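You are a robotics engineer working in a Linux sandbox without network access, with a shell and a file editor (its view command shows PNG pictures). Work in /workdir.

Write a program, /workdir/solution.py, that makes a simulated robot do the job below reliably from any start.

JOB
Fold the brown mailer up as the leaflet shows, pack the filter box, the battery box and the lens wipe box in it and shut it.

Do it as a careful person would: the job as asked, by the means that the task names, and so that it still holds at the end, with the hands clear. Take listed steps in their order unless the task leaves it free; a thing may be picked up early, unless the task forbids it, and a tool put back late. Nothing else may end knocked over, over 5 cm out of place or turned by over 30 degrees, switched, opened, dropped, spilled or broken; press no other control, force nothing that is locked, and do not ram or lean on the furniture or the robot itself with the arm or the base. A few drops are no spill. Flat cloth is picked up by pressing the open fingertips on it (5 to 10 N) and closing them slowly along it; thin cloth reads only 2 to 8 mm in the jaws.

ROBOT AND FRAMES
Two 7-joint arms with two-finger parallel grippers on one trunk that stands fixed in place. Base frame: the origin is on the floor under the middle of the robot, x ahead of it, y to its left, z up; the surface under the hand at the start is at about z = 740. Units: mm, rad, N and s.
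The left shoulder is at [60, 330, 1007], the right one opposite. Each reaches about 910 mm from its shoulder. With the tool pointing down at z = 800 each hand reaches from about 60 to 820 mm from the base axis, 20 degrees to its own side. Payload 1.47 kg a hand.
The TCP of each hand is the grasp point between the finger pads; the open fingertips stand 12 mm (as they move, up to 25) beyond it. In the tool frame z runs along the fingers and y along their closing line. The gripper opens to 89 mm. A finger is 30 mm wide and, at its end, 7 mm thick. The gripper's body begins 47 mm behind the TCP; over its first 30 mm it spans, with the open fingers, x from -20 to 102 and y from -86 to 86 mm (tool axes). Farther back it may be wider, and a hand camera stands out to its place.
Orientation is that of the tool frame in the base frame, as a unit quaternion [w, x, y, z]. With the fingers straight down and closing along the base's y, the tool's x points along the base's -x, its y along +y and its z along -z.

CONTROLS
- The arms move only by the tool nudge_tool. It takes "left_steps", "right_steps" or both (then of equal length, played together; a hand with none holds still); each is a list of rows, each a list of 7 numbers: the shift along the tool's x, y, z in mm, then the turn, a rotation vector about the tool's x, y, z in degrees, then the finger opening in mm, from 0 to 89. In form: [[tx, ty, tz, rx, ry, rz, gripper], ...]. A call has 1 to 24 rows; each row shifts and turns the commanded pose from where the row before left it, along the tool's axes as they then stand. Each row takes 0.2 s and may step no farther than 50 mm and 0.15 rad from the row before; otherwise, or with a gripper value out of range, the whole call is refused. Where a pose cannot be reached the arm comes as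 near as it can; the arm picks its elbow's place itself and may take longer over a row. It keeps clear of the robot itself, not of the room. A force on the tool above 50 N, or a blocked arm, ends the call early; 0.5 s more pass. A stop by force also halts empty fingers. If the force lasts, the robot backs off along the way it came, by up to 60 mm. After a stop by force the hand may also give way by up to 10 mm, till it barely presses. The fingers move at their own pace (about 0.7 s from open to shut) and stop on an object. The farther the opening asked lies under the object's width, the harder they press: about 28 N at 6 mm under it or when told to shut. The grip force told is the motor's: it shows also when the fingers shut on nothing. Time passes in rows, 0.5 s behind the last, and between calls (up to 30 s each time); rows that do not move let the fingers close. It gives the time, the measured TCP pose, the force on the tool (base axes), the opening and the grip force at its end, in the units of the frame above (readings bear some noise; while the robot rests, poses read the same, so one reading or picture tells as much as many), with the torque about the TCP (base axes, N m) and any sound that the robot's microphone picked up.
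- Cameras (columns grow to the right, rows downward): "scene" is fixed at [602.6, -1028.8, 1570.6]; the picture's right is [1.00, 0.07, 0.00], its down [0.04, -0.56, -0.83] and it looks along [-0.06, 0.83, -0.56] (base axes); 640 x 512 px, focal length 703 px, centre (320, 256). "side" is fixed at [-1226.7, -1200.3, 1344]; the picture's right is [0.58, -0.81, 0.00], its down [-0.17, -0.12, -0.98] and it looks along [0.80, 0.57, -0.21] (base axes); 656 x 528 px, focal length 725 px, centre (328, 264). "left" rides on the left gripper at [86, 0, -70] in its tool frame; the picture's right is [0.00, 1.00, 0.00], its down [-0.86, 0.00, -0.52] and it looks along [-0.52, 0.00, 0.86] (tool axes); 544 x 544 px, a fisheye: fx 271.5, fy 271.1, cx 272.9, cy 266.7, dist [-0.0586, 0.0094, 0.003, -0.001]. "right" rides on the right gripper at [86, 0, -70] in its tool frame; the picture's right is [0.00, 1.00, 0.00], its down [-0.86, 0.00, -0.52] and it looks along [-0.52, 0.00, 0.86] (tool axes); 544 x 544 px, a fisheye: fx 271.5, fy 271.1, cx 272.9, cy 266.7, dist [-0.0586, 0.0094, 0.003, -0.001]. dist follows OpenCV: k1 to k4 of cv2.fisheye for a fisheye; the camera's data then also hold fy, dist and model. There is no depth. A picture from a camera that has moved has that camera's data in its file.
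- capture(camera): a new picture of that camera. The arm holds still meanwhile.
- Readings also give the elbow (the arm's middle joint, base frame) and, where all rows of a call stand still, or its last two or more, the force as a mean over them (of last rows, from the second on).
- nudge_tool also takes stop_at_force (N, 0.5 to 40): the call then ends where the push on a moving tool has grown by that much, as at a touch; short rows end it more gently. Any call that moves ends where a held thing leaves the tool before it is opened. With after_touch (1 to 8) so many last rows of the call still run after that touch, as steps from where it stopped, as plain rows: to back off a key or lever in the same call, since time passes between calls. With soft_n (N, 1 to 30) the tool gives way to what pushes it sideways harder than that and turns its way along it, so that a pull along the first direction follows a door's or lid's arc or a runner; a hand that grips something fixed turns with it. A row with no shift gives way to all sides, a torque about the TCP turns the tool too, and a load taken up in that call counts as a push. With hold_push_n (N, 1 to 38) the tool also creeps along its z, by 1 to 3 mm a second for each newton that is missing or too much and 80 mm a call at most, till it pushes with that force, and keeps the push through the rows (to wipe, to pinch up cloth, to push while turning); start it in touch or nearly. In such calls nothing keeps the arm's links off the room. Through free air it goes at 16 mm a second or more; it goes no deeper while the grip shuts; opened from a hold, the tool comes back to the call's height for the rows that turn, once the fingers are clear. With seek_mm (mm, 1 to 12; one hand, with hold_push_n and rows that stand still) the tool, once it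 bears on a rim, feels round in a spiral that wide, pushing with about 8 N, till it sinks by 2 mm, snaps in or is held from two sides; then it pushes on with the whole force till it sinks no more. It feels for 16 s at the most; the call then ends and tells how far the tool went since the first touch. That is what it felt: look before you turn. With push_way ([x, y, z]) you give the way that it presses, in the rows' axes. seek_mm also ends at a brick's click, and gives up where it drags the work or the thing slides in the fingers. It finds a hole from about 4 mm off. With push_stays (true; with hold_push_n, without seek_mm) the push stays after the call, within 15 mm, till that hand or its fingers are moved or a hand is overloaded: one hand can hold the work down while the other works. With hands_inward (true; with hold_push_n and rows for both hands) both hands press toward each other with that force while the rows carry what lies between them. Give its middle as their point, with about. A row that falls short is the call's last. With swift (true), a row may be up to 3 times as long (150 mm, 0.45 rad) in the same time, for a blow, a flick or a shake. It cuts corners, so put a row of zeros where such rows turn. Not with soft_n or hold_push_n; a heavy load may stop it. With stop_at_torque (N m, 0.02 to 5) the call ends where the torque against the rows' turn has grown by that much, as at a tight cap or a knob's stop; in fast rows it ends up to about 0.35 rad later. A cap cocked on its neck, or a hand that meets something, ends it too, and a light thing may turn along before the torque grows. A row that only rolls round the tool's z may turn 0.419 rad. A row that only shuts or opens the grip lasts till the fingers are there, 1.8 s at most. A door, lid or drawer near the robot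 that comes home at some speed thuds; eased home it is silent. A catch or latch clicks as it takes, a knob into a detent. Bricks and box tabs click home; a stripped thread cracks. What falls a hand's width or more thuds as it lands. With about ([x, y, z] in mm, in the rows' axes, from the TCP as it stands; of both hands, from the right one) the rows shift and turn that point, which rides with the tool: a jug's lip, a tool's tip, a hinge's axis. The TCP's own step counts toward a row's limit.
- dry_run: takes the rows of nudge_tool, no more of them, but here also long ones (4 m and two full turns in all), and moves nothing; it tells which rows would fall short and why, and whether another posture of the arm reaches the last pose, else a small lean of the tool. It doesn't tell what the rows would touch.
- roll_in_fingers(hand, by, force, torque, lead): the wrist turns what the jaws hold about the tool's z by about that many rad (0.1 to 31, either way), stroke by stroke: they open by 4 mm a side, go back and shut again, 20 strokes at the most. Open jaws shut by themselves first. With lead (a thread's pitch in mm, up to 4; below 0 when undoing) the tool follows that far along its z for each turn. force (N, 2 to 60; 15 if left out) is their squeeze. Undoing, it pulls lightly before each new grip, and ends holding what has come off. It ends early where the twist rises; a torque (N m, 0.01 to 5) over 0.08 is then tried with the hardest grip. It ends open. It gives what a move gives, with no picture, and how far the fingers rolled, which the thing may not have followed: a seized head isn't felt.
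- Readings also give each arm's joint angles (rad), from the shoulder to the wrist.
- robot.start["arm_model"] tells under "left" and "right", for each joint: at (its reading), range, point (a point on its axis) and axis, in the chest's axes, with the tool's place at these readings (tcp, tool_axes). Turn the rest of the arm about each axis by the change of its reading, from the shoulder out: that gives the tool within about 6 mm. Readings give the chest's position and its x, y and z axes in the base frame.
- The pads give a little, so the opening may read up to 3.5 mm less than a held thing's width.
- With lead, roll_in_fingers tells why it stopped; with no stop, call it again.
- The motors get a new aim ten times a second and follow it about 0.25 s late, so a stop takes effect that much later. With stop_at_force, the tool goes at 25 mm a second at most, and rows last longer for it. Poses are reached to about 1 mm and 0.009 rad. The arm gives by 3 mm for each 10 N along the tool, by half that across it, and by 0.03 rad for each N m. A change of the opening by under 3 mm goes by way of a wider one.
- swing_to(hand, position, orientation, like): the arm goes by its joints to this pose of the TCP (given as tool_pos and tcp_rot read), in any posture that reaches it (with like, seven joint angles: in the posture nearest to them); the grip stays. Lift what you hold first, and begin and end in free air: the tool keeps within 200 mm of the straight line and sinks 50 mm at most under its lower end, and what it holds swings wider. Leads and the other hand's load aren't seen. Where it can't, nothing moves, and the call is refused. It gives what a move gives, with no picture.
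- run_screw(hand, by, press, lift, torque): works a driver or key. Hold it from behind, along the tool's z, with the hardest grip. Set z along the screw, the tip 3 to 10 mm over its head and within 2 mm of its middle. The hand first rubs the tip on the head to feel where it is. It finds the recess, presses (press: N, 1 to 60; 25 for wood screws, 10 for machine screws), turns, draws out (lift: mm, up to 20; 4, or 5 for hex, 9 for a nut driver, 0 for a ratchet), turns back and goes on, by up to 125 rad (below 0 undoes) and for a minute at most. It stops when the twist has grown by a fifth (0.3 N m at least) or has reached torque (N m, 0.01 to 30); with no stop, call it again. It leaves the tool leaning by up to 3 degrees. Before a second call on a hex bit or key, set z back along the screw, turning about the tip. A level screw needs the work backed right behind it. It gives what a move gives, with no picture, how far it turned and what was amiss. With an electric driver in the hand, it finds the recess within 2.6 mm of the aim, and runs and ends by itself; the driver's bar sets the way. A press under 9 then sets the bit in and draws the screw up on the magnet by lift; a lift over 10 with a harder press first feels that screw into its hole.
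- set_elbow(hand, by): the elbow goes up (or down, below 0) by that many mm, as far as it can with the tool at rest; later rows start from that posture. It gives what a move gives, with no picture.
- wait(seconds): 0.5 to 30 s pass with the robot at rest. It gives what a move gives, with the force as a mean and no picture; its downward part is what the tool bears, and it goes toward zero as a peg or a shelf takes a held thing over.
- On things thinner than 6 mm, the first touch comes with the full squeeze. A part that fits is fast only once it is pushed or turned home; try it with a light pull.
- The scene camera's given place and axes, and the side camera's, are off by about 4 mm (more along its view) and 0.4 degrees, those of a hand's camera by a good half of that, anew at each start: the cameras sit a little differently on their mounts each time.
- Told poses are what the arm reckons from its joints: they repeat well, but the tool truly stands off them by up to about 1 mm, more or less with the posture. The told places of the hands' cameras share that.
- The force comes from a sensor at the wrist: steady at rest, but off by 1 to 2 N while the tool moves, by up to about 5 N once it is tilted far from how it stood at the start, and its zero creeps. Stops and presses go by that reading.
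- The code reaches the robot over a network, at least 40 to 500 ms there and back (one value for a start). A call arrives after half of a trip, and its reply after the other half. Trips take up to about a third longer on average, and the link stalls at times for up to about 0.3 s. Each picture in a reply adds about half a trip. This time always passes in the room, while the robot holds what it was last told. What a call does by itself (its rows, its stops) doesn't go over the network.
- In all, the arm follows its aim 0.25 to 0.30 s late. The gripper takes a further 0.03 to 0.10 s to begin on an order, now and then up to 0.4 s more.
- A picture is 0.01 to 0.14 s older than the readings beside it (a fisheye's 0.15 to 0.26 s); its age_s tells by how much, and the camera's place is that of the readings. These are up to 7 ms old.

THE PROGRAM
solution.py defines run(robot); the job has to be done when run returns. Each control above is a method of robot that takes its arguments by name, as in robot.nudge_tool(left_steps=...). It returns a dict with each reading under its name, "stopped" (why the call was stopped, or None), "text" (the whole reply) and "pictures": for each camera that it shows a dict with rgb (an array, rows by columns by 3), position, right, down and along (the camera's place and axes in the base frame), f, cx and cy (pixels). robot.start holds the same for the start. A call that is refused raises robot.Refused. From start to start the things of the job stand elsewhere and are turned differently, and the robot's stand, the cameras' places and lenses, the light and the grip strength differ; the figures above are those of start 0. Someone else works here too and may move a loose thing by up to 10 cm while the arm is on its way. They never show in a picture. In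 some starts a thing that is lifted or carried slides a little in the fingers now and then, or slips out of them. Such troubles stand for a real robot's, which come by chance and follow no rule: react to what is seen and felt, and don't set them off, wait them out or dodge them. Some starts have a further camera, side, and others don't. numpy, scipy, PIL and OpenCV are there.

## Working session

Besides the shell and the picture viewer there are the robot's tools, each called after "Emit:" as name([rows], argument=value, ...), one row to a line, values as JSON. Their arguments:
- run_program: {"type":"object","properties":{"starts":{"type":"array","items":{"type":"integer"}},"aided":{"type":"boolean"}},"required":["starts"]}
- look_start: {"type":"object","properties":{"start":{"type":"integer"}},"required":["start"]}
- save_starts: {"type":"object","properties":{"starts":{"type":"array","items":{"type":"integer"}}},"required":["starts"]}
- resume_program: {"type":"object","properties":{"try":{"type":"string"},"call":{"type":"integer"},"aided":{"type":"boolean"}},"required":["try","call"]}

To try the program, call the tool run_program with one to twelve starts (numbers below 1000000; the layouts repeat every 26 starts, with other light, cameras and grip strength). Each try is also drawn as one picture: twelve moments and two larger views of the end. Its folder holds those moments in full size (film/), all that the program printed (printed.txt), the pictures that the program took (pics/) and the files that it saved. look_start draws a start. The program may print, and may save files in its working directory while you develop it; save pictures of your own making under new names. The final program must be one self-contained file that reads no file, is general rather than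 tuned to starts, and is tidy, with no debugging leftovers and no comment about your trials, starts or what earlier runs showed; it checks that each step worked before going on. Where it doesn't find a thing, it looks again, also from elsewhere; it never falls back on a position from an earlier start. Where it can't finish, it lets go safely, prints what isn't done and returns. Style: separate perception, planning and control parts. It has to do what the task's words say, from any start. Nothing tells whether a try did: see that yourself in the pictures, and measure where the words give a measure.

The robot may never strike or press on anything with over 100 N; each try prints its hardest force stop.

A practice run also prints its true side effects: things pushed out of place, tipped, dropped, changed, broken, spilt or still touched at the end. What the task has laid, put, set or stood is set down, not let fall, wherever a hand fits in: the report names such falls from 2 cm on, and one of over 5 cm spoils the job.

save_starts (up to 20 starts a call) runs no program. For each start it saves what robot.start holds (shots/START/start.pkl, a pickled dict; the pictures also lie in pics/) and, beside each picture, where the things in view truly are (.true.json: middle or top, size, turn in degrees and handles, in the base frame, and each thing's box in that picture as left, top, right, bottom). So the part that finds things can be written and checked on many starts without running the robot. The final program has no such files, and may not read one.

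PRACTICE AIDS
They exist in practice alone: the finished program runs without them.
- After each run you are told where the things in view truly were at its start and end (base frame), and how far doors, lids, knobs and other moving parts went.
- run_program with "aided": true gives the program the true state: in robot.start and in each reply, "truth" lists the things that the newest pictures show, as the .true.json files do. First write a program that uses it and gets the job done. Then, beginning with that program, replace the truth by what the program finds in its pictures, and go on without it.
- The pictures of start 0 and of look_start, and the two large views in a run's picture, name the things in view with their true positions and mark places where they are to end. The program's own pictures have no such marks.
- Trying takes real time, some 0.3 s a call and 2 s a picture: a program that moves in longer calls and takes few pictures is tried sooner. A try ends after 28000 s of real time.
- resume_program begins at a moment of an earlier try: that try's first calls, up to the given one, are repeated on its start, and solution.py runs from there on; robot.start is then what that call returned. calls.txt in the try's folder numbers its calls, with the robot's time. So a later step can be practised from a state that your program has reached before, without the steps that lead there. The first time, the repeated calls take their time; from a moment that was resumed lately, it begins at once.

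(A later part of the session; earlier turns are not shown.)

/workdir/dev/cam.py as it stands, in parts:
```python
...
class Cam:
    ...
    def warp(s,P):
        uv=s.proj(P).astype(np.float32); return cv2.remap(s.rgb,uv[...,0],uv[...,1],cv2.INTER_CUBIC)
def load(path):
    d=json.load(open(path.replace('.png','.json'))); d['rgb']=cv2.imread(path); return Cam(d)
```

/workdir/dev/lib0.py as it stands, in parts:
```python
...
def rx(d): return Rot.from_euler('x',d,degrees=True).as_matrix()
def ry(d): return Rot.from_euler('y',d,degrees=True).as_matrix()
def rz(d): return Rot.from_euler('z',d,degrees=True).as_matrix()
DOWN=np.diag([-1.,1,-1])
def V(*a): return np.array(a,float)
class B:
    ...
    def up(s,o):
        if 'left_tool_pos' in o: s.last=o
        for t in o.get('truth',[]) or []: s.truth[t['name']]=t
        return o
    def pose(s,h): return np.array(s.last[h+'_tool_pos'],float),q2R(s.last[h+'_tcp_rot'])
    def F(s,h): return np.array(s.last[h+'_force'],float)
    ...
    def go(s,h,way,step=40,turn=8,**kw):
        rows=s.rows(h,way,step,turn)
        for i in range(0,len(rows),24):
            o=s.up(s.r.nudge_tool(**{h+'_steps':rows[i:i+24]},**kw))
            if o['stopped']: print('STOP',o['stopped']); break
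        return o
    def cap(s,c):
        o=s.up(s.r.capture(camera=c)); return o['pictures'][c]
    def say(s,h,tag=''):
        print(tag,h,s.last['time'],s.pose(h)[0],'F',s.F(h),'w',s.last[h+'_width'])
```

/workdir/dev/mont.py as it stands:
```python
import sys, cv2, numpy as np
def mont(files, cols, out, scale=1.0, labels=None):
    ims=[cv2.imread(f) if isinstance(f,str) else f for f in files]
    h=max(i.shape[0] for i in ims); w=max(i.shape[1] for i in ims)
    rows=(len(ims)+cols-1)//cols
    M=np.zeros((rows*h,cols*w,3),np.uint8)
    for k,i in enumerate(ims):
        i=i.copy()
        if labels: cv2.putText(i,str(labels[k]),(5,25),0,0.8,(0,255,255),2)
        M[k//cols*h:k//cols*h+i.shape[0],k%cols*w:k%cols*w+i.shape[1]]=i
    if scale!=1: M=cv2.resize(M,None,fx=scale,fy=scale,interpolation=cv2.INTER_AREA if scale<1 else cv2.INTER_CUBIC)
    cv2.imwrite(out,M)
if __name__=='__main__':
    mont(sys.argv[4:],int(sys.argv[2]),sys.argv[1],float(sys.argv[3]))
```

View /workdir/dev/a.png

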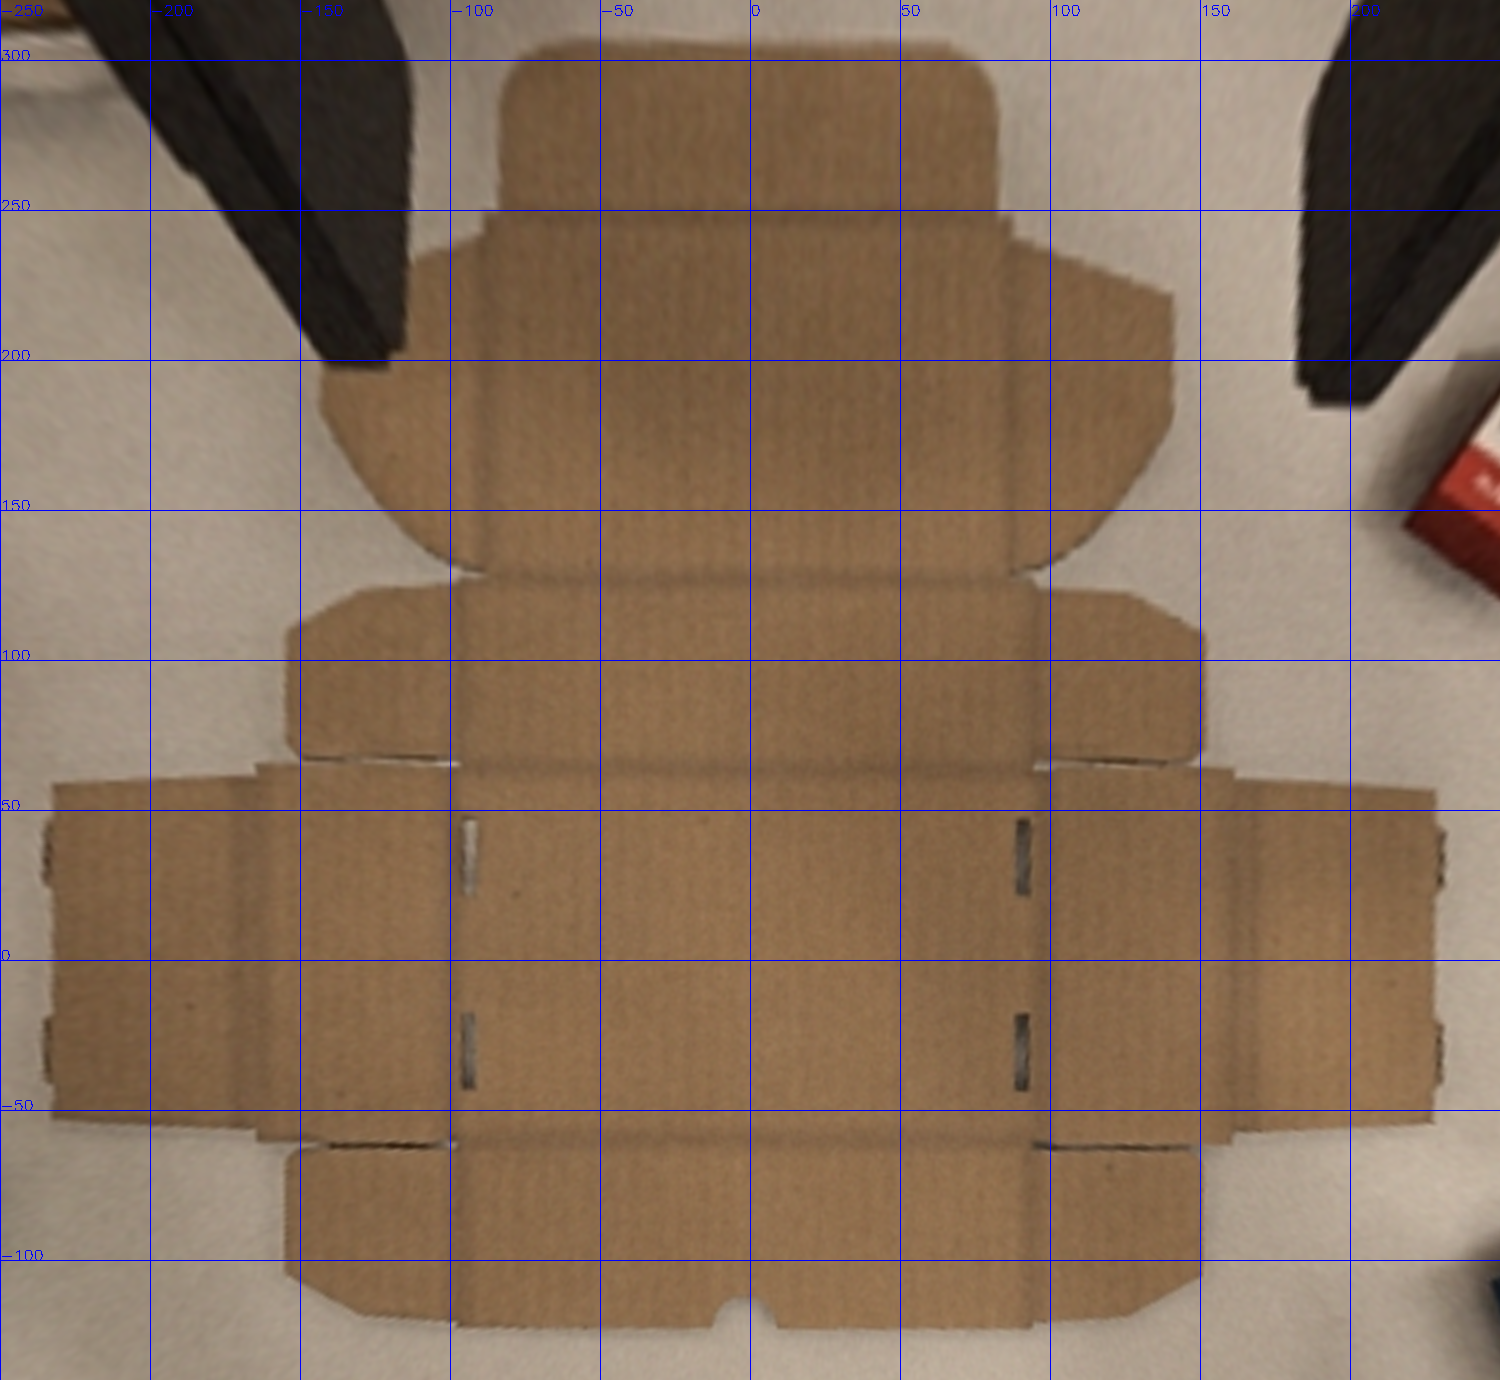

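Emit:
run_program(starts=[8])

```text
start 8: the program ran to its end; ended at 17 s after 17 calls; force stops 0; side effects: none; picture: runs/005_start8/film.png
truly, at the start (base frame, mm): brown mailer middle [519.0, -3.0, 741.0], turned -88.0 degrees; filter box middle [422.0, 283.0, 748.0], turned 164.0 degrees; brown mailer inside top [523.0, -2.0, 743.0], turned -88.0 degrees; battery box middle [412.0, -294.0, 751.0], turned -157.0 degrees; lens wipe box middle [686.0, -254.0, 749.0], turned 56.0 degrees; brown mailer right inner wall middle [526.0, -202.0, 741.0], turned to 0.0 degrees (shut 90.0, open 0.0); brown mailer right wall top middle [525.0, -167.0, 741.0], turned to 0.0 degrees (shut 90.0, open 0.0); brown mailer right front ear middle [432.0, -128.0, 741.0], turned to -0.0 degrees (shut 90.0, open 0.0); brown mailer right outer wall middle [524.0, -133.0, 741.0], turned to 0.0 degrees (shut 90.0, open 0.0); brown mailer right back ear middle [615.0, -122.0, 741.0], turned to 0.0 degrees (shut 90.0, open 0.0); brown mailer left front ear middle [423.0, 116.0, 741.0], turned to -0.0 degrees (shut 90.0, open 0.0); brown mailer front wall middle [426.0, -6.0, 741.0], turned to 0.0 degrees (shut 90.0, open 0.0); brown mailer left outer wall middle [515.0, 127.0, 741.0], turned to 0.0 degrees (shut 90.0, open 0.0); brown mailer left wall top middle [513.0, 162.0, 741.0], turned to 0.0 degrees (shut 90.0, open 0.0); brown mailer left inner wall middle [512.0, 196.0, 741.0], turned to 0.0 degrees (shut 90.0, open 0.0); brown mailer right lid wing middle [708.0, -106.0, 741.0], turned to 0.0 degrees (shut 90.0, open 0.0)
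truly, at the end (base frame, mm): brown mailer middle [519.0, -3.0, 741.0], turned -88.0 degrees; filter box middle [422.0, 283.0, 748.0], turned 164.0 degrees; brown mailer inside top [523.0, -2.0, 743.0], turned -88.0 degrees; battery box middle [412.0, -294.0, 751.0], turned -157.0 degrees; lens wipe box middle [686.0, -254.0, 749.0], turned 56.0 degrees; brown mailer right outer wall middle [524.0, -133.0, 741.0], turned to 0.0 degrees (shut 90.0, open 0.0); brown mailer left back ear middle [606.0, 123.0, 741.0], turned to 0.0 degrees (shut 90.0, open 0.0); brown mailer left outer wall middle [515.0, 127.0, 741.0], turned to 0.0 degrees (shut 90.0, open 0.0); brown mailer right wall top middle [525.0, -167.0, 741.0], turned to 0.0 degrees (shut 90.0, open 0.0); brown mailer left wall top middle [513.0, 162.0, 741.0], turned to 0.0 degrees (shut 90.0, open 0.0); brown mailer right back ear middle [615.0, -122.0, 741.0], turned to 0.0 degrees (shut 90.0, open 0.0); brown mailer right inner wall middle [526.0, -202.0, 741.0], turned to 0.0 degrees (shut 90.0, open 0.0); brown mailer left inner wall middle [512.0, 196.0, 741.0], turned to 0.0 degrees (shut 90.0, open 0.0); brown mailer right front ear middle [432.0, -128.0, 741.0], turned to -0.0 degrees (shut 90.0, open 0.0); brown mailer back wall middle [612.0, 1.0, 741.0], turned to -0.0 degrees (shut 90.0, open 0.0); brown mailer left front ear middle [423.0, 116.0, 741.0], turned to -0.0 degrees (shut 90.0, open 0.0)
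truly, parts that move: brown mailer right inner wall turns from 90 (shut) to 0 (open) degrees: 0 at the start, 0 to 0 on the way, 0 at the end; brown mailer right wall top turns from 90 (shut) to 0 (open) degrees: 0 at the start, 0 to 0 on the way, 0 at the end; brown mailer right front ear turns from 90 (shut) to 0 (open) degrees: -0 at the start, -0 to -0 on the way, -0 at the end; brown mailer right outer wall turns from 90 (shut) to 0 (open) degrees: 0 at the start, 0 to 0 on the way, 0 at the end; brown mailer right back ear turns from 90 (shut) to 0 (open) degrees: 0 at the start, 0 to 0 on the way, 0 at the end; brown mailer left front ear turns from 90 (shut) to 0 (open) degrees: -0 at the start, -0 to -0 on the way, -0 at the end; brown mailer front wall turns from 90 (shut) to 0 (open) degrees: 0 at the start, 0 to 0 on the way, 0 at the end; brown mailer left outer wall turns from 90 (shut) to 0 (open) degrees: 0 at the start, 0 to 0 on the way, 0 at the end
 right 7.0 [ 542.1 -107.2 1000.7] F [ 0.9 -0.1 -1.5] w 88.8
 left 13.8 [ 561.1  109.9 1000. ] F [-0.2  0.2 -0.2] w 0.0
```

```bash
cd /workdir; python3 dev/mont.py dev/a.png 4 0.9 runs/005_start8/pics/0[01][1-9]_*.png runs/005_start8/pics/010*.png 2>/dev/null || python3 dev/mont.py dev/a.png 4 0.9 runs/005_start8/pics/0[01][1-9]_*.png; ls runs/005_start8/pics/*.png
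```

```text
runs/005_start8/pics/000_left.png
runs/005_start8/pics/000_right.png
runs/005_start8/pics/000_scene.png
runs/005_start8/pics/000_side.png
runs/005_start8/pics/006_right.png
runs/005_start8/pics/008_right.png
runs/005_start8/pics/010_right.png
runs/005_start8/pics/014_right.png
runs/005_start8/pics/016_right.png
runs/005_start8/pics/018_right.png
runs/005_start8/pics/019_scene.png
```

View /workdir/dev/a.png

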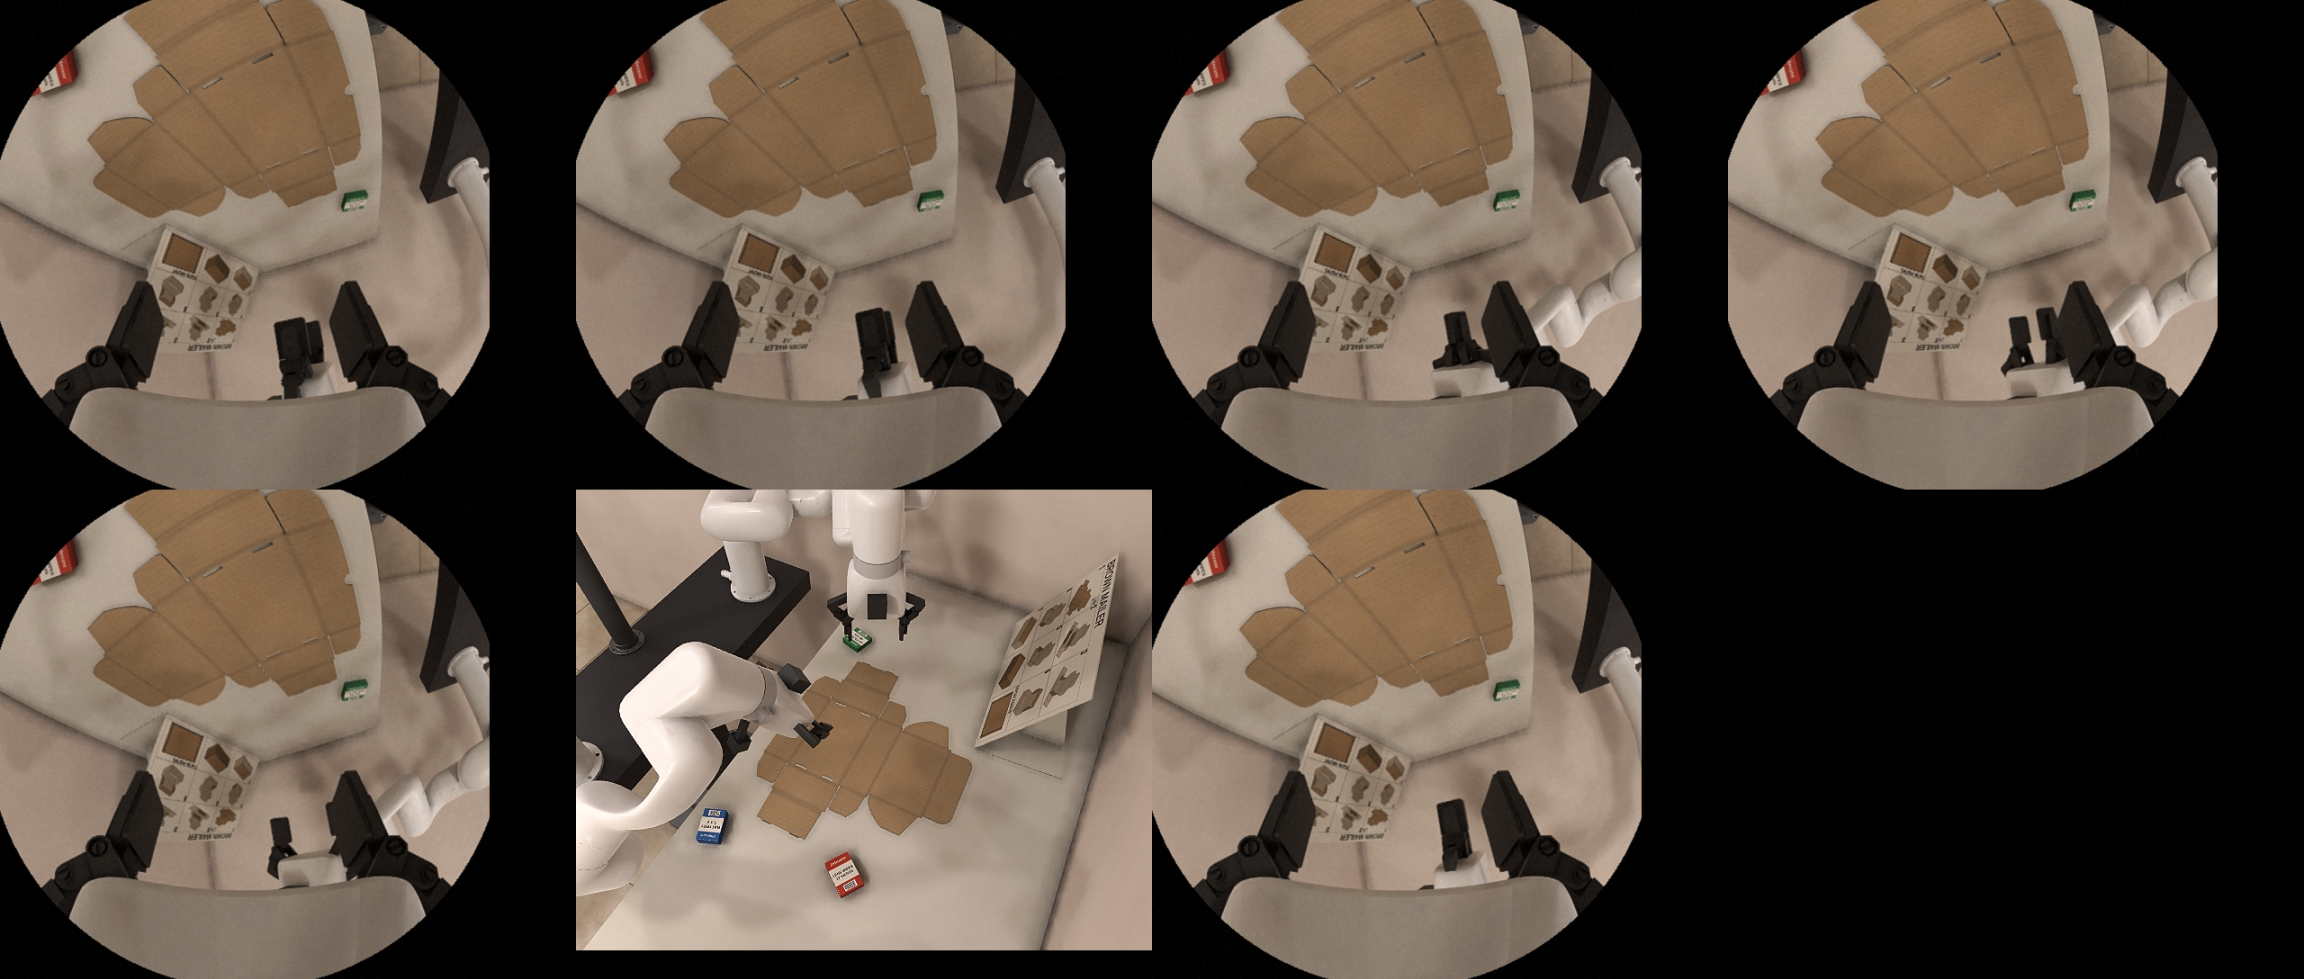

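```bash
cd /workdir; cat > dev/e1.py <<'E'
def run(robot):
    b=B(robot)
    b.go('right',[(V(560,-200,1080),DOWN)])
    b.go('left',[(V(560,150,1000),DOWN)])
    R=rx(-80)@DOWN
    b.go('left',[(V(560,20,850),R)]); b.say('left')
    b.go('right',[(V(560,20,1080),rz(-90)@ry(25)@DOWN)]); b.say('right')
    P=[]
    for g in (89,0):
        b.go('left',[(None,None,g)]); c=b.cap('right'); P.append((c,b.pose('left')))
    b.go('left',[(None,R@rz(-90))]); b.say('left')
    for g in (0,89):
        b.go('left',[(None,None,g)]); c=b.cap('right'); P.append((c,b.pose('left')))
    b.cap('scene')
    pickle.dump(P,open('P.pkl','wb'))
    b.go('right',[(V(500,-250,1080),DOWN)])
    b.go('left',[(V(560,200,950),R)])
    for g,R in ((89,DOWN),(0,DOWN),(0,rx(-20)@DOWN),(0,rx(-40)@DOWN),(0,rx(-60)@DOWN),(0,rx(-70)@DOWN),(0,ry(30)@DOWN)):
        b.go('left',[(V(600,230,800),R,g)])
        b.go('left',[(V(600,230,772),R,g)])
        b.go('left',[(V(600,230,740),R,g)],step=2,stop_at_force=3); b.say('left',g)
        b.go('left',[(V(600,230,800),R,g)])
E
cat dev/lib0.py dev/e1.py > solution.py
```

```text
(no output)
```

Emit:
run_program(starts=[8], aided=true)

```text
start 8: the program ran to its end; ended at 65 s after 44 calls; force stops 0; side effects: none; picture: runs/006_start8/film.png
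truly, at the start (base frame, mm): brown mailer middle [519.0, -3.0, 741.0], turned -88.0 degrees; filter box middle [422.0, 283.0, 748.0], turned 164.0 degrees; brown mailer inside top [523.0, -2.0, 743.0], turned -88.0 degrees; battery box middle [412.0, -294.0, 751.0], turned -157.0 degrees; lens wipe box middle [686.0, -254.0, 749.0], turned 56.0 degrees; brown mailer right inner wall middle [526.0, -202.0, 741.0], turned to 0.0 degrees (shut 90.0, open 0.0); brown mailer right wall top middle [525.0, -167.0, 741.0], turned to 0.0 degrees (shut 90.0, open 0.0); brown mailer right front ear middle [432.0, -128.0, 741.0], turned to -0.0 degrees (shut 90.0, open 0.0); brown mailer right outer wall middle [524.0, -133.0, 741.0], turned to 0.0 degrees (shut 90.0, open 0.0); brown mailer right back ear middle [615.0, -122.0, 741.0], turned to 0.0 degrees (shut 90.0, open 0.0); brown mailer left front ear middle [423.0, 116.0, 741.0], turned to -0.0 degrees (shut 90.0, open 0.0); brown mailer front wall middle [426.0, -6.0, 741.0], turned to 0.0 degrees (shut 90.0, open 0.0); brown mailer left outer wall middle [515.0, 127.0, 741.0], turned to 0.0 degrees (shut 90.0, open 0.0); brown mailer left wall top middle [513.0, 162.0, 741.0], turned to 0.0 degrees (shut 90.0, open 0.0); brown mailer left inner wall middle [512.0, 196.0, 741.0], turned to 0.0 degrees (shut 90.0, open 0.0); brown mailer right lid wing middle [708.0, -106.0, 741.0], turned to 0.0 degrees (shut 90.0, open 0.0)
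truly, at the end (base frame, mm): brown mailer middle [519.0, -3.0, 741.0], turned -88.0 degrees; filter box middle [422.0, 283.0, 748.0], turned 164.0 degrees; brown mailer inside top [523.0, -2.0, 743.0], turned -88.0 degrees; battery box middle [412.0, -294.0, 751.0], turned -157.0 degrees; lens wipe box middle [686.0, -254.0, 749.0], turned 56.0 degrees; brown mailer left inner wall middle [512.0, 196.0, 741.0], turned to 0.0 degrees (shut 90.0, open 0.0); brown mailer left back ear middle [606.0, 123.0, 741.0], turned to 0.0 degrees (shut 90.0, open 0.0); brown mailer left wall top middle [513.0, 162.0, 741.0], turned to 0.0 degrees (shut 90.0, open 0.0); brown mailer left outer wall middle [515.0, 127.0, 741.0], turned to 0.0 degrees (shut 90.0, open 0.0); brown mailer left lid wing middle [701.0, 114.0, 741.0], turned to 0.0 degrees (shut 90.0, open 0.0); brown mailer left front ear middle [423.0, 116.0, 741.0], turned to -0.0 degrees (shut 90.0, open 0.0); brown mailer back wall middle [612.0, 1.0, 741.0], turned to -0.0 degrees (shut 90.0, open 0.0); brown mailer lid middle [704.0, 4.0, 741.0], turned to -0.0 degrees (shut 90.0, open 0.0); leaflet middle [880.0, 339.0, 873.0], turned -85.0 degrees; brown mailer front wall middle [426.0, -6.0, 741.0], turned to 0.0 degrees (shut 90.0, open 0.0); brown mailer tuck flap middle [791.0, 7.0, 741.0], turned to -0.0 degrees (shut 90.0, open 0.0)
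truly, parts that move: brown mailer right inner wall turns from 90 (shut) to 0 (open) degrees: 0 at the start, 0 to 0 on the way, 0 at the end; brown mailer right wall top turns from 90 (shut) to 0 (open) degrees: 0 at the start, 0 to 0 on the way, 0 at the end; brown mailer right front ear turns from 90 (shut) to 0 (open) degrees: -0 at the start, -0 to -0 on the way, -0 at the end; brown mailer right outer wall turns from 90 (shut) to 0 (open) degrees: 0 at the start, 0 to 0 on the way, 0 at the end; brown mailer right back ear turns from 90 (shut) to 0 (open) degrees: 0 at the start, 0 to 0 on the way, 0 at the end; brown mailer left front ear turns from 90 (shut) to 0 (open) degrees: -0 at the start, -0 to -0 on the way, -0 at the end; brown mailer front wall turns from 90 (shut) to 0 (open) degrees: 0 at the start, 0 to 0 on the way, 0 at the end; brown mailer left outer wall turns from 90 (shut) to 0 (open) degrees: 0 at the start, 0 to 0 on the way, 0 at the end
he row's line, as far along as the tool got
89 left 28.6 [600.3 230.9 752.2] F [-0.2  0.2  0.6] w 88.8
STOP stopped in row 6 (left hand): the force on the tool changed by as much as was asked; the commanded pose now lies on the row's line, as far along as the tool got
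0 left 33.8 [599.4 229.9 764.1] F [0.1 0.  0.3] w 0.0
STOP stopped in row 7 (left hand): the force on the tool changed by as much as was asked; the commanded pose now lies on the row's line, as far along as the tool got
0 left 38.7 [600.2 229.9 764.3] F [ 0.1  1.8 -0.3] w 0.0
STOP stopped in row 3 (left hand): the arm was blocked (forearm on something outside); the commanded pose is now the measured one
STOP stopped in row 2 (left hand): the arm was blocked (forearm on something outside); the commanded pose is now the measured one
STOP stopped in row 5 (left hand): the arm was blocked (forearm on something outside); the commanded pose is now the measured one
0 left 45.5 [598.7 220.  789.5] F [-0.3  2.  -0.5] w 0.0
STOP stopped in row 2 (left hand): the arm was blocked (forearm on something outside); the commanded pose is now the measured one
STOP stopped in row 2 (left hand): the arm was blocked (forearm on something outside); the commanded pose is now the measured one
STOP stopped in row 2 (left hand): the arm was blocked (forearm on something outside); the commanded pose is now the measured one
STOP stopped in row 3 (left hand): the arm was blocked (forearm on something outside); the commanded pose is now the measured one
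0 left 51.7 [597.3 182.5 793.9] F [-0.1  2.3 -0.5] w 0.0
STOP stopped in row 2 (left hand): the arm was blocked (forearm on something outside); the commanded pose is now the measured one
STOP stopped in row 2 (left hand): the arm was blocked (forearm on something outside); the commanded pose is now the measured one
STOP stopped in row 2 (left hand): the arm was blocked (forearm on something outside); the commanded pose is now the measured one
STOP stopped in row 3 (left hand): the arm was blocked (forearm on something outside); the commanded pose is now the measured one
0 left 57.8 [597.  159.3 794.4] F [-0.1  2.7 -1.1] w 0.0
STOP stopped in row 2 (left hand): the arm was blocked (forearm on something outside); the commanded pose is now the measured one
STOP stopped in row 4 (left hand): the force on the tool changed by as much as was asked; the commanded pose now lies on the row's line, as far along as the tool got
0 left 63.8 [600.  229.6 768.5] F [-0.7 -0.4  0.2] w 0.0
```

```bash
cd /workdir; python3 - <<'E'
import sys,pickle; sys.path.insert(0,'dev')
from cam import *
from mont import mont
P=pickle.load(open('runs/006_start8/P.pkl','rb'))
ims=[]
S=3
for k,(d,(p,R)) in enumerate(P):
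    c=Cam(d)
    A,Z=np.meshgrid(np.arange(-110,110,1/S),np.arange(-200,40,1/S))
    if k<2: Q=np.stack([A,A*0,Z],-1)
    else: Q=np.stack([A*0,A,Z],-1)
    print(R.T@(c.p-p))
    im=c.warp(Q@R.T+p)[...,::-1].copy(); im=(255*(im/255.)**0.55).astype(np.uint8)
    for x in range(-100,110,20): cv2.line(im,((x+110)*S,0),((x+110)*S,2000),(255,0,0),1); cv2.putText(im,str(x),((x+110)*S,15),0,0.4,(255,0,0))
    for y in range(-200,40,20): cv2.line(im,(0,(200+y)*S),(2000,(200+y)*S),(255,0,0),1); cv2.putText(im,str(y),(0,(200+y)*S),0,0.4,(255,0,0))
    ims.append(im)
mont(ims,2,'dev/a.png')
E
python3 dev/mont.py dev/b.png 3 0.8 runs/006_start8/film/0[3789]* runs/006_start8/film/1[01]*
```

```text
[   1.9599044  -257.46734295 -157.26361972]
[   1.8620666  -257.14895314 -157.43407703]
[  23.74111979 -256.91298119 -153.48941112]
[  22.86446968 -256.98810278 -153.48853721]
```

View /workdir/dev/a.png

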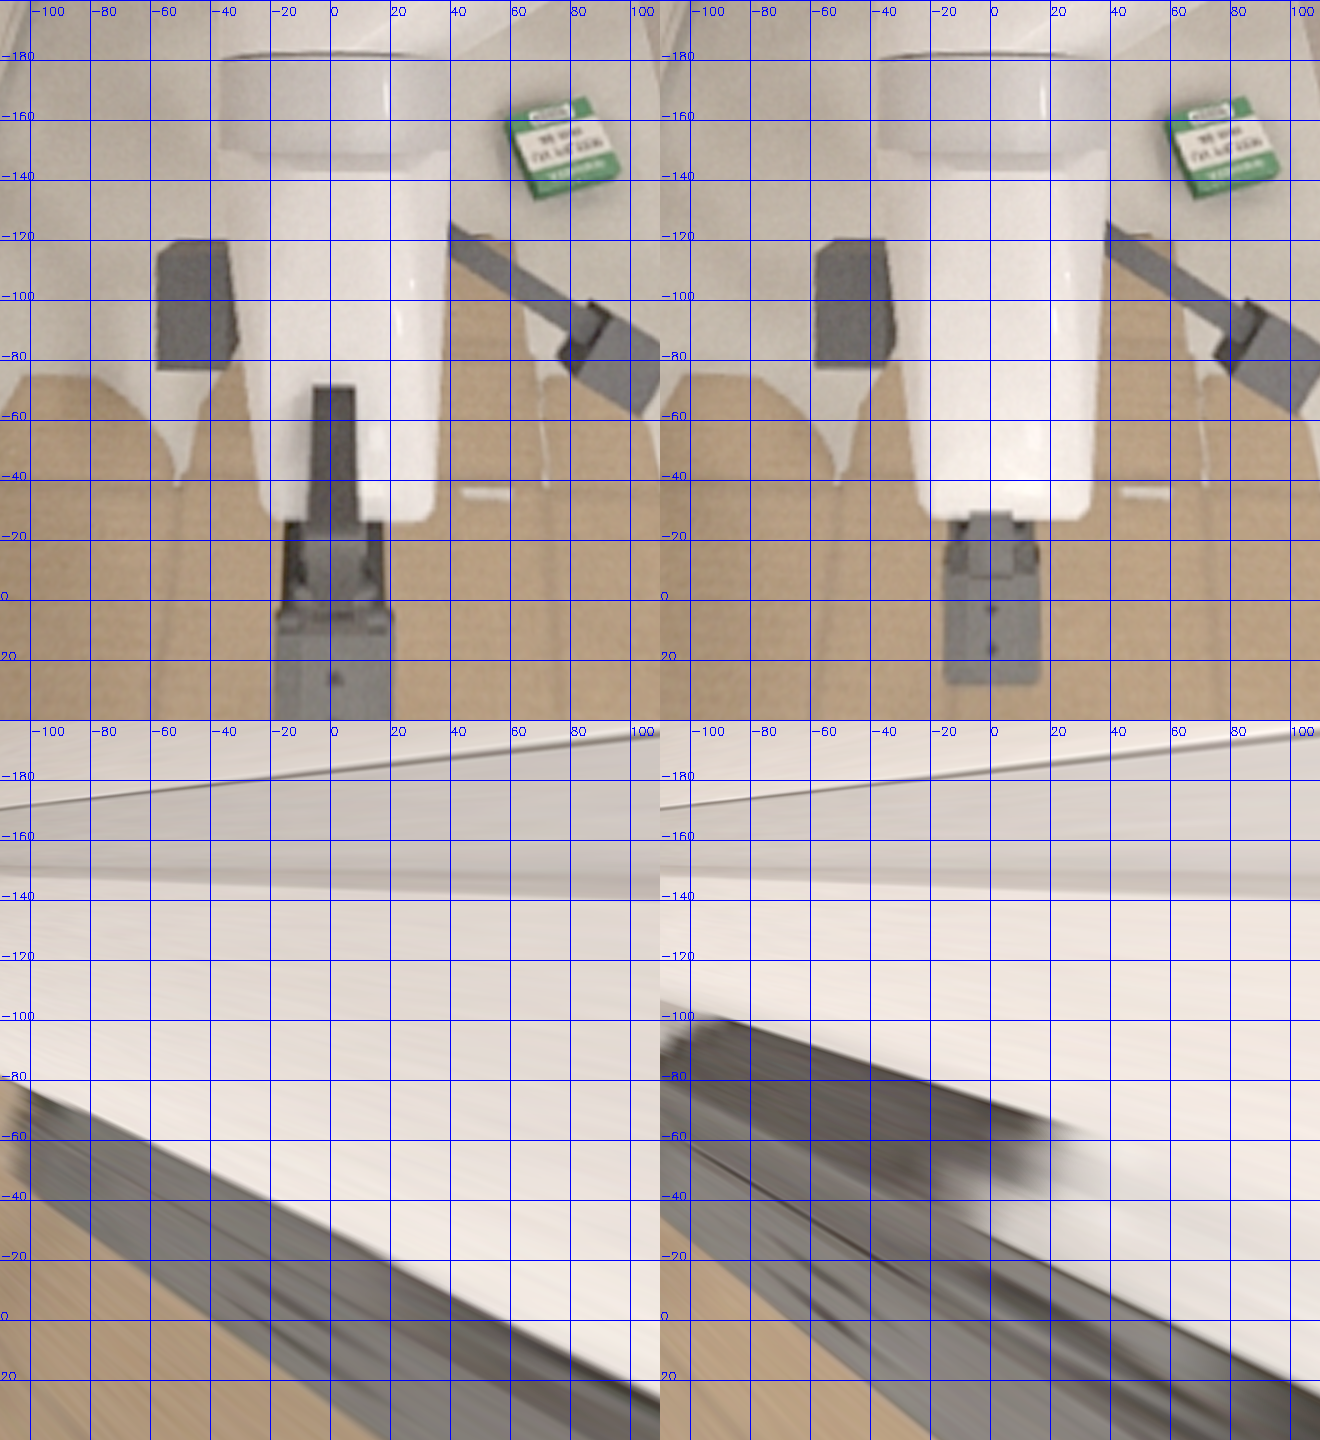

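View /workdir/dev/b.png

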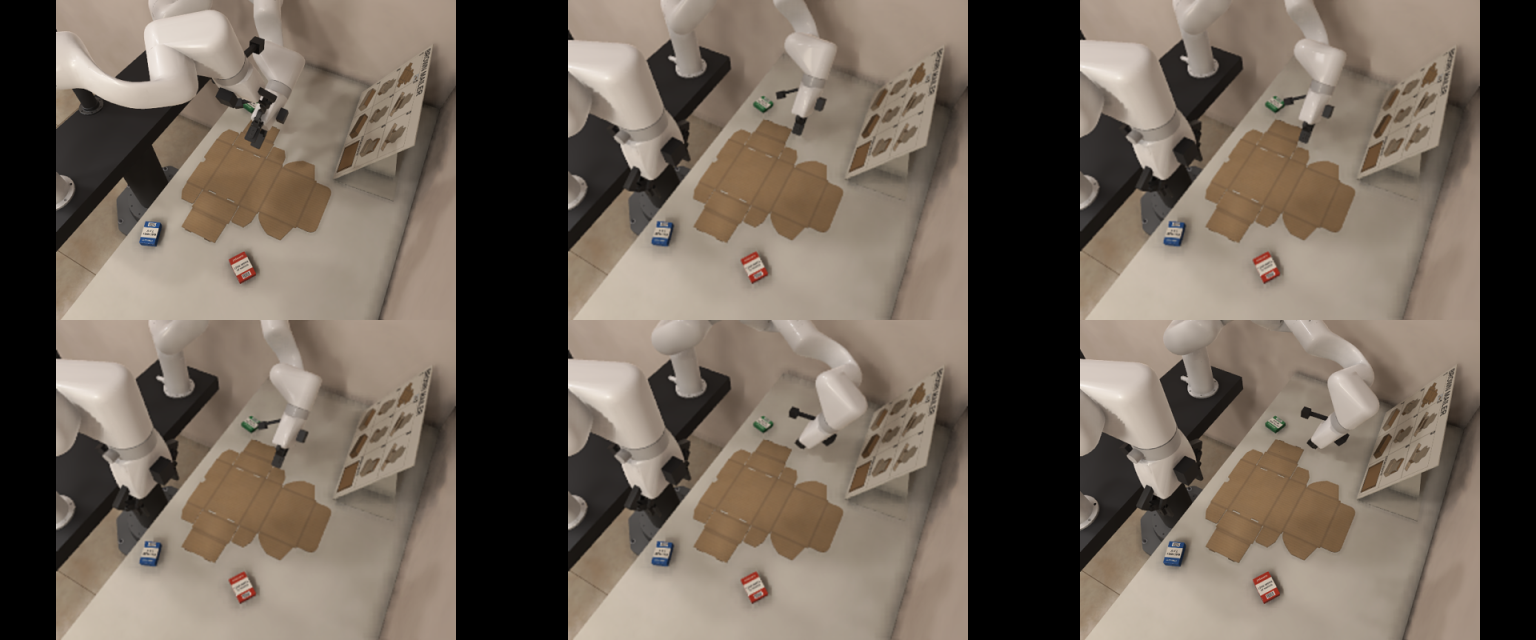

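```bash
cd /workdir; cat >> dev/lib0.py <<'E'
def tipz(w):
    dy=w/2-9.0
    return math.sqrt(55**2-dy*dy)-30.0
def ang(b):
    ab={'left':'L','right':'R','front':'f','back':'b','inner':'in','outer':'out','wall':'','lid':'lid','tuck':'tuck','flap':'','ear':'e','wing':'w','top':'top'}
    o=[]
    for t in b.last.get('truth',[]):
        if 'now' in t and abs(t['now'])>0.5: o.append(''.join(ab[x] for x in t['name'].split()[2:])+'=%.0f'%t['now'])
        if t['name']=='brown mailer': o.append('M%s y%.0f t%.0f'%(np.array(t['centre']).astype(int),t['yaw'],t['tilt']))
    return ' '.join(sorted(o))
E
cat > dev/e1.py <<'E'
def run(robot):
    b=B(robot)
    O=V(519.3,-2.6,740); RM=rz(-87.8)
    W=lambda x,y,z: O+RM@V(x,y,z)
    D=rz(2.2)@DOWN
    b.go('left',[(W(-40,0,100),D,0),(W(-40,0,33),D,0)])
    b.go('left',[(W(-40,0,20),D,0)],step=2,stop_at_force=3)
    b.up(robot.nudge_tool(left_steps=[[0,0,0,0,0,0,0]]*5,hold_push_n=15,push_stays=True)); b.say('left')
    R=RM@ry(10)@RM.T@D
    T=lambda x,z: W(x,0,z)-R@V(0,0,24.3)
    b.go('right',[(T(250,100),R,0),(T(250,8),R,0)])
    b.go('right',[(T(250,-4),R,0)],step=2,stop_at_force=3); b.say('right')
    z0=(b.pose('right')[0]+R@V(0,0,24.3))[2]-740; print(z0)
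    b.go('right',[(T(250,z0+0.4),R,0)])
    b.go('right',[(T(225,z0+0.4),R,0)],step=2,stop_at_force=3); b.say('right')
    p=RM.T@(b.pose('right')[0]+R@V(0,0,24.3)-O); print(p,ang(b))
    b.cap('right'); b.cap('scene')
    x0=p[0]
    for dx,dz in ((1,0),(1.5,3),(2,6),(3,10),(5,15),(10,25),(20,40),(35,50),(50,55)):
        b.go('right',[(T(x0-dx,z0+0.4+dz),R,0)],step=3); b.say('right',(dx,dz)); print('   ',b.F('left'),ang(b))
    b.cap('scene')
    b.go('right',[(T(260,70),R,0)],step=20); print(ang(b))
    b.up(robot.wait(seconds=5)); print(ang(b))
    b.cap('scene')
E
cat dev/lib0.py dev/e1.py > solution.py; sed -i "s/print('STOP',o\['stopped'\])/print('STOP',o['stopped'][:75])/" dev/lib0.py solution.py
```

```text
(no output)
```

Emit:
run_program(starts=[8], aided=true)

```text
start 8: the program ran to its end; ended at 32 s after 22 calls; force stops 0; side effects: spares box is still touched; picture: runs/007_start8/film.png
truly, at the start (base frame, mm): brown mailer middle [519.0, -3.0, 741.0], turned -88.0 degrees; filter box middle [422.0, 283.0, 748.0], turned 164.0 degrees; brown mailer inside top [523.0, -2.0, 743.0], turned -88.0 degrees; battery box middle [412.0, -294.0, 751.0], turned -157.0 degrees; lens wipe box middle [686.0, -254.0, 749.0], turned 56.0 degrees; brown mailer right inner wall middle [526.0, -202.0, 741.0], turned to 0.0 degrees (shut 90.0, open 0.0); brown mailer right wall top middle [525.0, -167.0, 741.0], turned to 0.0 degrees (shut 90.0, open 0.0); brown mailer right front ear middle [432.0, -128.0, 741.0], turned to -0.0 degrees (shut 90.0, open 0.0); brown mailer right outer wall middle [524.0, -133.0, 741.0], turned to 0.0 degrees (shut 90.0, open 0.0); brown mailer right back ear middle [615.0, -122.0, 741.0], turned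 to 0.0 degrees (shut 90.0, open 0.0); brown mailer left front ear middle [423.0, 116.0, 741.0], turned to -0.0 degrees (shut 90.0, open 0.0); brown mailer front wall middle [426.0, -6.0, 741.0], turned to 0.0 degrees (shut 90.0, open 0.0); brown mailer left outer wall middle [515.0, 127.0, 741.0], turned to 0.0 degrees (shut 90.0, open 0.0); brown mailer left wall top middle [513.0, 162.0, 741.0], turned to 0.0 degrees (shut 90.0, open 0.0); brown mailer left inner wall middle [512.0, 196.0, 741.0], turned to 0.0 degrees (shut 90.0, open 0.0); brown mailer right lid wing middle [708.0, -106.0, 741.0], turned to 0.0 degrees (shut 90.0, open 0.0)
truly, at the end (base frame, mm): brown mailer middle [521.0, -3.0, 741.0], turned -88.0 degrees; filter box middle [422.0, 283.0, 748.0], turned 164.0 degrees; brown mailer inside top [525.0, -3.0, 743.0], turned -88.0 degrees; battery box middle [412.0, -294.0, 751.0], turned -157.0 degrees; lens wipe box middle [686.0, -254.0, 749.0], turned 56.0 degrees; brown mailer left outer wall middle [516.0, 126.0, 742.0], turned to 0.0 degrees (shut 90.0, open 0.0); brown mailer front wall middle [428.0, -7.0, 742.0], turned to 0.0 degrees (shut 90.0, open 0.0); brown mailer back wall middle [614.0, 0.0, 741.0], turned to 0.0 degrees (shut 90.0, open 0.0); brown mailer right inner wall middle [528.0, -203.0, 742.0], turned to -0.0 degrees (shut 90.0, open 0.0); brown mailer left back ear middle [608.0, 122.0, 742.0], turned to 0.0 degrees (shut 90.0, open 0.0); brown mailer left front ear middle [425.0, 116.0, 742.0], turned to 0.0 degrees (shut 90.0, open 0.0); brown mailer left wall top middle [515.0, 161.0, 742.0], turned to -0.0 degrees (shut 90.0, open 0.0); brown mailer right wall top middle [526.0, -168.0, 742.0], turned to -0.0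 degrees (shut 90.0, open 0.0); brown mailer left inner wall middle [514.0, 196.0, 742.0], turned to -0.0 degrees (shut 90.0, open 0.0); brown mailer right outer wall middle [525.0, -133.0, 741.0], turned to 0.0 degrees (shut 90.0, open 0.0); brown mailer right back ear middle [617.0, -123.0, 742.0], turned to 0.0 degrees (shut 90.0, open 0.0)
truly, parts that move: brown mailer right inner wall turns from 90 (shut) to 0 (open) degrees: 0 at the start, 0 to 0 on the way, -0 at the end; brown mailer right wall top turns from 90 (shut) to 0 (open) degrees: 0 at the start, 0 to 0 on the way, -0 at the end; brown mailer right front ear turns from 90 (shut) to 0 (open) degrees: -0 at the start, -0 to -0 on the way, 0 at the end; brown mailer right outer wall turns from 90 (shut) to 0 (open) degrees: 0 at the start, 0 to 0 on the way, 0 at the end; brown mailer right back ear turns from 90 (shut) to 0 (open) degrees: 0 at the start, 0 to 0 on the way, 0 at the end; brown mailer left front ear turns from 90 (shut) to 0 (open) degrees: -0 at the start, -0 to -0 on the way, 0 at the end; brown mailer front wall turns from 90 (shut) to 0 (open) degrees: 0 at the start, 0 to 0 on the way, 0 at the end; brown mailer left outer wall turns from 90 (shut) to 0 (open) degrees: 0 at the start, 0 to 0 on the way, 0 at the end
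STOP stopped in row 6 (left hand): the force on the tool changed by as much as w
 left 5.8 [519.1  35.6 766.7] F [-3.5  2.7 15.4] w 0.0
STOP stopped in row 6 (right hand): the force on the tool changed by as much as 
 right 9.5 [ 529.3 -256.2  764.9] F [ 0.4  0.4 -0.2] w 0.0
0.9691716018032821
STOP stopped in row 12 (right hand): the force on the tool changed by as much as
 right 13.2 [ 528.4 -238.5  766.5] F [0.7 0.7 0.6] w 0.0
[231.9   0.    2.6] M[520  -3 741] y-88 t0
(1, 0) right 14.2 [ 528.3 -238.3  766.4] F [-0.2 -0.2  3.9] w 0.0
    [-3.5  2.7 15.2] M[520  -3 741] y-88 t0
(1.5, 3) right 14.9 [ 528.  -236.3  766.8] F [ 0.3 -0.2  0.9] w 0.0
    [-3.7  2.9 15.4] M[520  -3 741] y-88 t0
(2, 6) right 15.9 [ 528.3 -236.5  770.1] F [ 0.4  0.3 -0.5] w 0.0
    [-3.7  2.8 15.4] M[520  -3 741] y-88 t0
(3, 10) right 16.9 [ 529.1 -235.3  776.2] F [ 0.   0.  -0.4] w 0.0
    [-3.8  2.8 15.6] M[520  -3 741] y-88 t0
(5, 15) right 17.9 [ 527.6 -233.4  780.6] F [ 0.7  0.6 -0.4] w 0.0
    [-3.4  2.2 15.1] M[520  -3 741] y-88 t0
(10, 25) right 19.3 [ 527.8 -229.4  789.9] F [ 0.2  0.2 -0.2] w 0.0
    [-3.5  2.4 15.6] M[520  -3 741] y-88 t0
(20, 40) right 21.3 [ 527.5 -218.6  804.9] F [-0.3  0.7 -0.6] w 0.0
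    [-3.7  2.4 15.6] M[520  -3 741] y-88 t0
(35, 50) right 23.2 [ 527.3 -203.1  815.4] F [ 0.4  0.6 -0.3] w 0.0
    [-3.6  2.4 15.3] M[520  -3 741] y-88 t0
(50, 55) right 25.0 [ 525.9 -188.5  820.6] F [ 0.1  0.5 -0.1] w 0.0
    [-3.3  2.2 15.2] M[521  -3 741] y-88 t0
M[521  -3 741] y-88 t0
M[521  -3 741] y-88 t0
```

```bash
cd /workdir; cat > dev/last.sh <<'E'
#!/bin/bash
d=$(ls -d /workdir/runs/* | tail -1); echo $d; cat $d/printed.txt
E
chmod +x dev/last.sh; dev/last.sh
```

```text
/workdir/runs/007_start8
STOP stopped in row 6 (left hand): the force on the tool changed by as much as w
 left 5.8 [519.1  35.6 766.7] F [-3.5  2.7 15.4] w 0.0
STOP stopped in row 6 (right hand): the force on the tool changed by as much as 
 right 9.5 [ 529.3 -256.2  764.9] F [ 0.4  0.4 -0.2] w 0.0
0.9691716018032821
STOP stopped in row 12 (right hand): the force on the tool changed by as much as
 right 13.2 [ 528.4 -238.5  766.5] F [0.7 0.7 0.6] w 0.0
[231.9   0.    2.6] M[520  -3 741] y-88 t0
(1, 0) right 14.2 [ 528.3 -238.3  766.4] F [-0.2 -0.2  3.9] w 0.0
    [-3.5  2.7 15.2] M[520  -3 741] y-88 t0
(1.5, 3) right 14.9 [ 528.  -236.3  766.8] F [ 0.3 -0.2  0.9] w 0.0
    [-3.7  2.9 15.4] M[520  -3 741] y-88 t0
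(2, 6) right 15.9 [ 528.3 -236.5  770.1] F [ 0.4  0.3 -0.5] w 0.0
    [-3.7  2.8 15.4] M[520  -3 741] y-88 t0
(3, 10) right 16.9 [ 529.1 -235.3  776.2] F [ 0.   0.  -0.4] w 0.0
    [-3.8  2.8 15.6] M[520  -3 741] y-88 t0
(5, 15) right 17.9 [ 527.6 -233.4  780.6] F [ 0.7  0.6 -0.4] w 0.0
    [-3.4  2.2 15.1] M[520  -3 741] y-88 t0
(10, 25) right 19.3 [ 527.8 -229.4  789.9] F [ 0.2  0.2 -0.2] w 0.0
    [-3.5  2.4 15.6] M[520  -3 741] y-88 t0
(20, 40) right 21.3 [ 527.5 -218.6  804.9] F [-0.3  0.7 -0.6] w 0.0
    [-3.7  2.4 15.6] M[520  -3 741] y-88 t0
(35, 50) right 23.2 [ 527.3 -203.1  815.4] F [ 0.4  0.6 -0.3] w 0.0
    [-3.6  2.4 15.3] M[520  -3 741] y-88 t0
(50, 55) right 25.0 [ 525.9 -188.5  820.6] F [ 0.1  0.5 -0.1] w 0.0
    [-3.3  2.2 15.2] M[521  -3 741] y-88 t0
M[521  -3 741] y-88 t0
M[521  -3 741] y-88 t0
```

```bash
cd /workdir; cat >> dev/lib0.py <<'E'
class C(B):
    """keeps track of the commanded pose"""
    def __init__(s,robot):
        super().__init__(robot); s.cmd={h:B.pose(s,h) for h in ('left','right')}
    def sync(s,h): s.cmd[h]=B.pose(s,h)
    def rows(s,h,way,step=40,turn=8):
        p,R=s.cmd[h]; out=[]
        for w in way:
            p1=p if w[0] is None else np.array(w[0],float); R1=R if w[1] is None else w[1]
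            if len(w)>2 and w[2] is not None: s.g[h]=float(w[2])
            rv=Rot.from_matrix(R.T@R1).as_rotvec()
            k=max(1,int(np.ceil(max(np.linalg.norm(p1-p)/step,np.degrees(np.linalg.norm(rv))/turn))))
            dp=(p1-p)/k; dR=Rot.from_rotvec(rv/k).as_matrix()
            for i in range(k):
                out.append([*map(float,R.T@dp),*map(float,np.degrees(rv/k)),s.g[h]]); R=R@dR
            p=p1
        s.cmd[h]=(p,R)
        return out
    def go(s,h,way,step=40,turn=8,**kw):
        o=super().go(h,way,step,turn,**kw)
        if o['stopped'] or kw: s.sync(h)
        return o
E
cat > dev/e1.py <<'E'
def run(robot):
    b=C(robot)
    O=V(519.3,-2.6,740); RM=rz(-87.8)
    W=lambda x,y,z: O+RM@V(x,y,z)
    D=rz(2.2)@DOWN
    b.go('left',[(W(-40,0,100),D,0),(W(-40,0,33),D,0)])
    b.go('left',[(W(-40,0,20),D,0)],step=2,stop_at_force=3)
    b.up(robot.nudge_tool(left_steps=[[0,0,0,0,0,0,0]]*5,hold_push_n=15,push_stays=True)); b.say('left')
    R=RM@ry(3)@RM.T@D
    T=lambda x,z: W(x,0,z)-R@V(0,0,24.3)
    tip=lambda: RM.T@(b.pose('right')[0]+b.pose('right')[1]@V(0,0,24.3)-O)
    b.go('right',[(T(245,100),R,0),(T(245,8),R,0)])
    b.go('right',[(T(245,-4),R,0)],step=2,stop_at_force=3)
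    z0=tip()[2]; print(z0)
    b.cap('right')
    for x,z in ((245,-1),(241,-1),(239,-1),(238,-1),(237,-1),(236,-1),(235,-1),(235,1),(235,3),(234.5,6),(234,10),(232,15),(229,22),(222,32),(210,45),(190,55),(170,55)):
        b.go('right',[(T(x,z0+z),R,0)],step=3); print((x,z),tip(),RM.T@b.F('right'),RM.T@b.F('left'),ang(b))
    b.cap('scene')
    b.go('right',[(T(260,70),R,0)],step=20); print(ang(b))
    b.up(robot.wait(seconds=5)); print(ang(b))
    b.cap('scene')
E
cat dev/lib0.py dev/e1.py > solution.py
```

```text
(no output)
```

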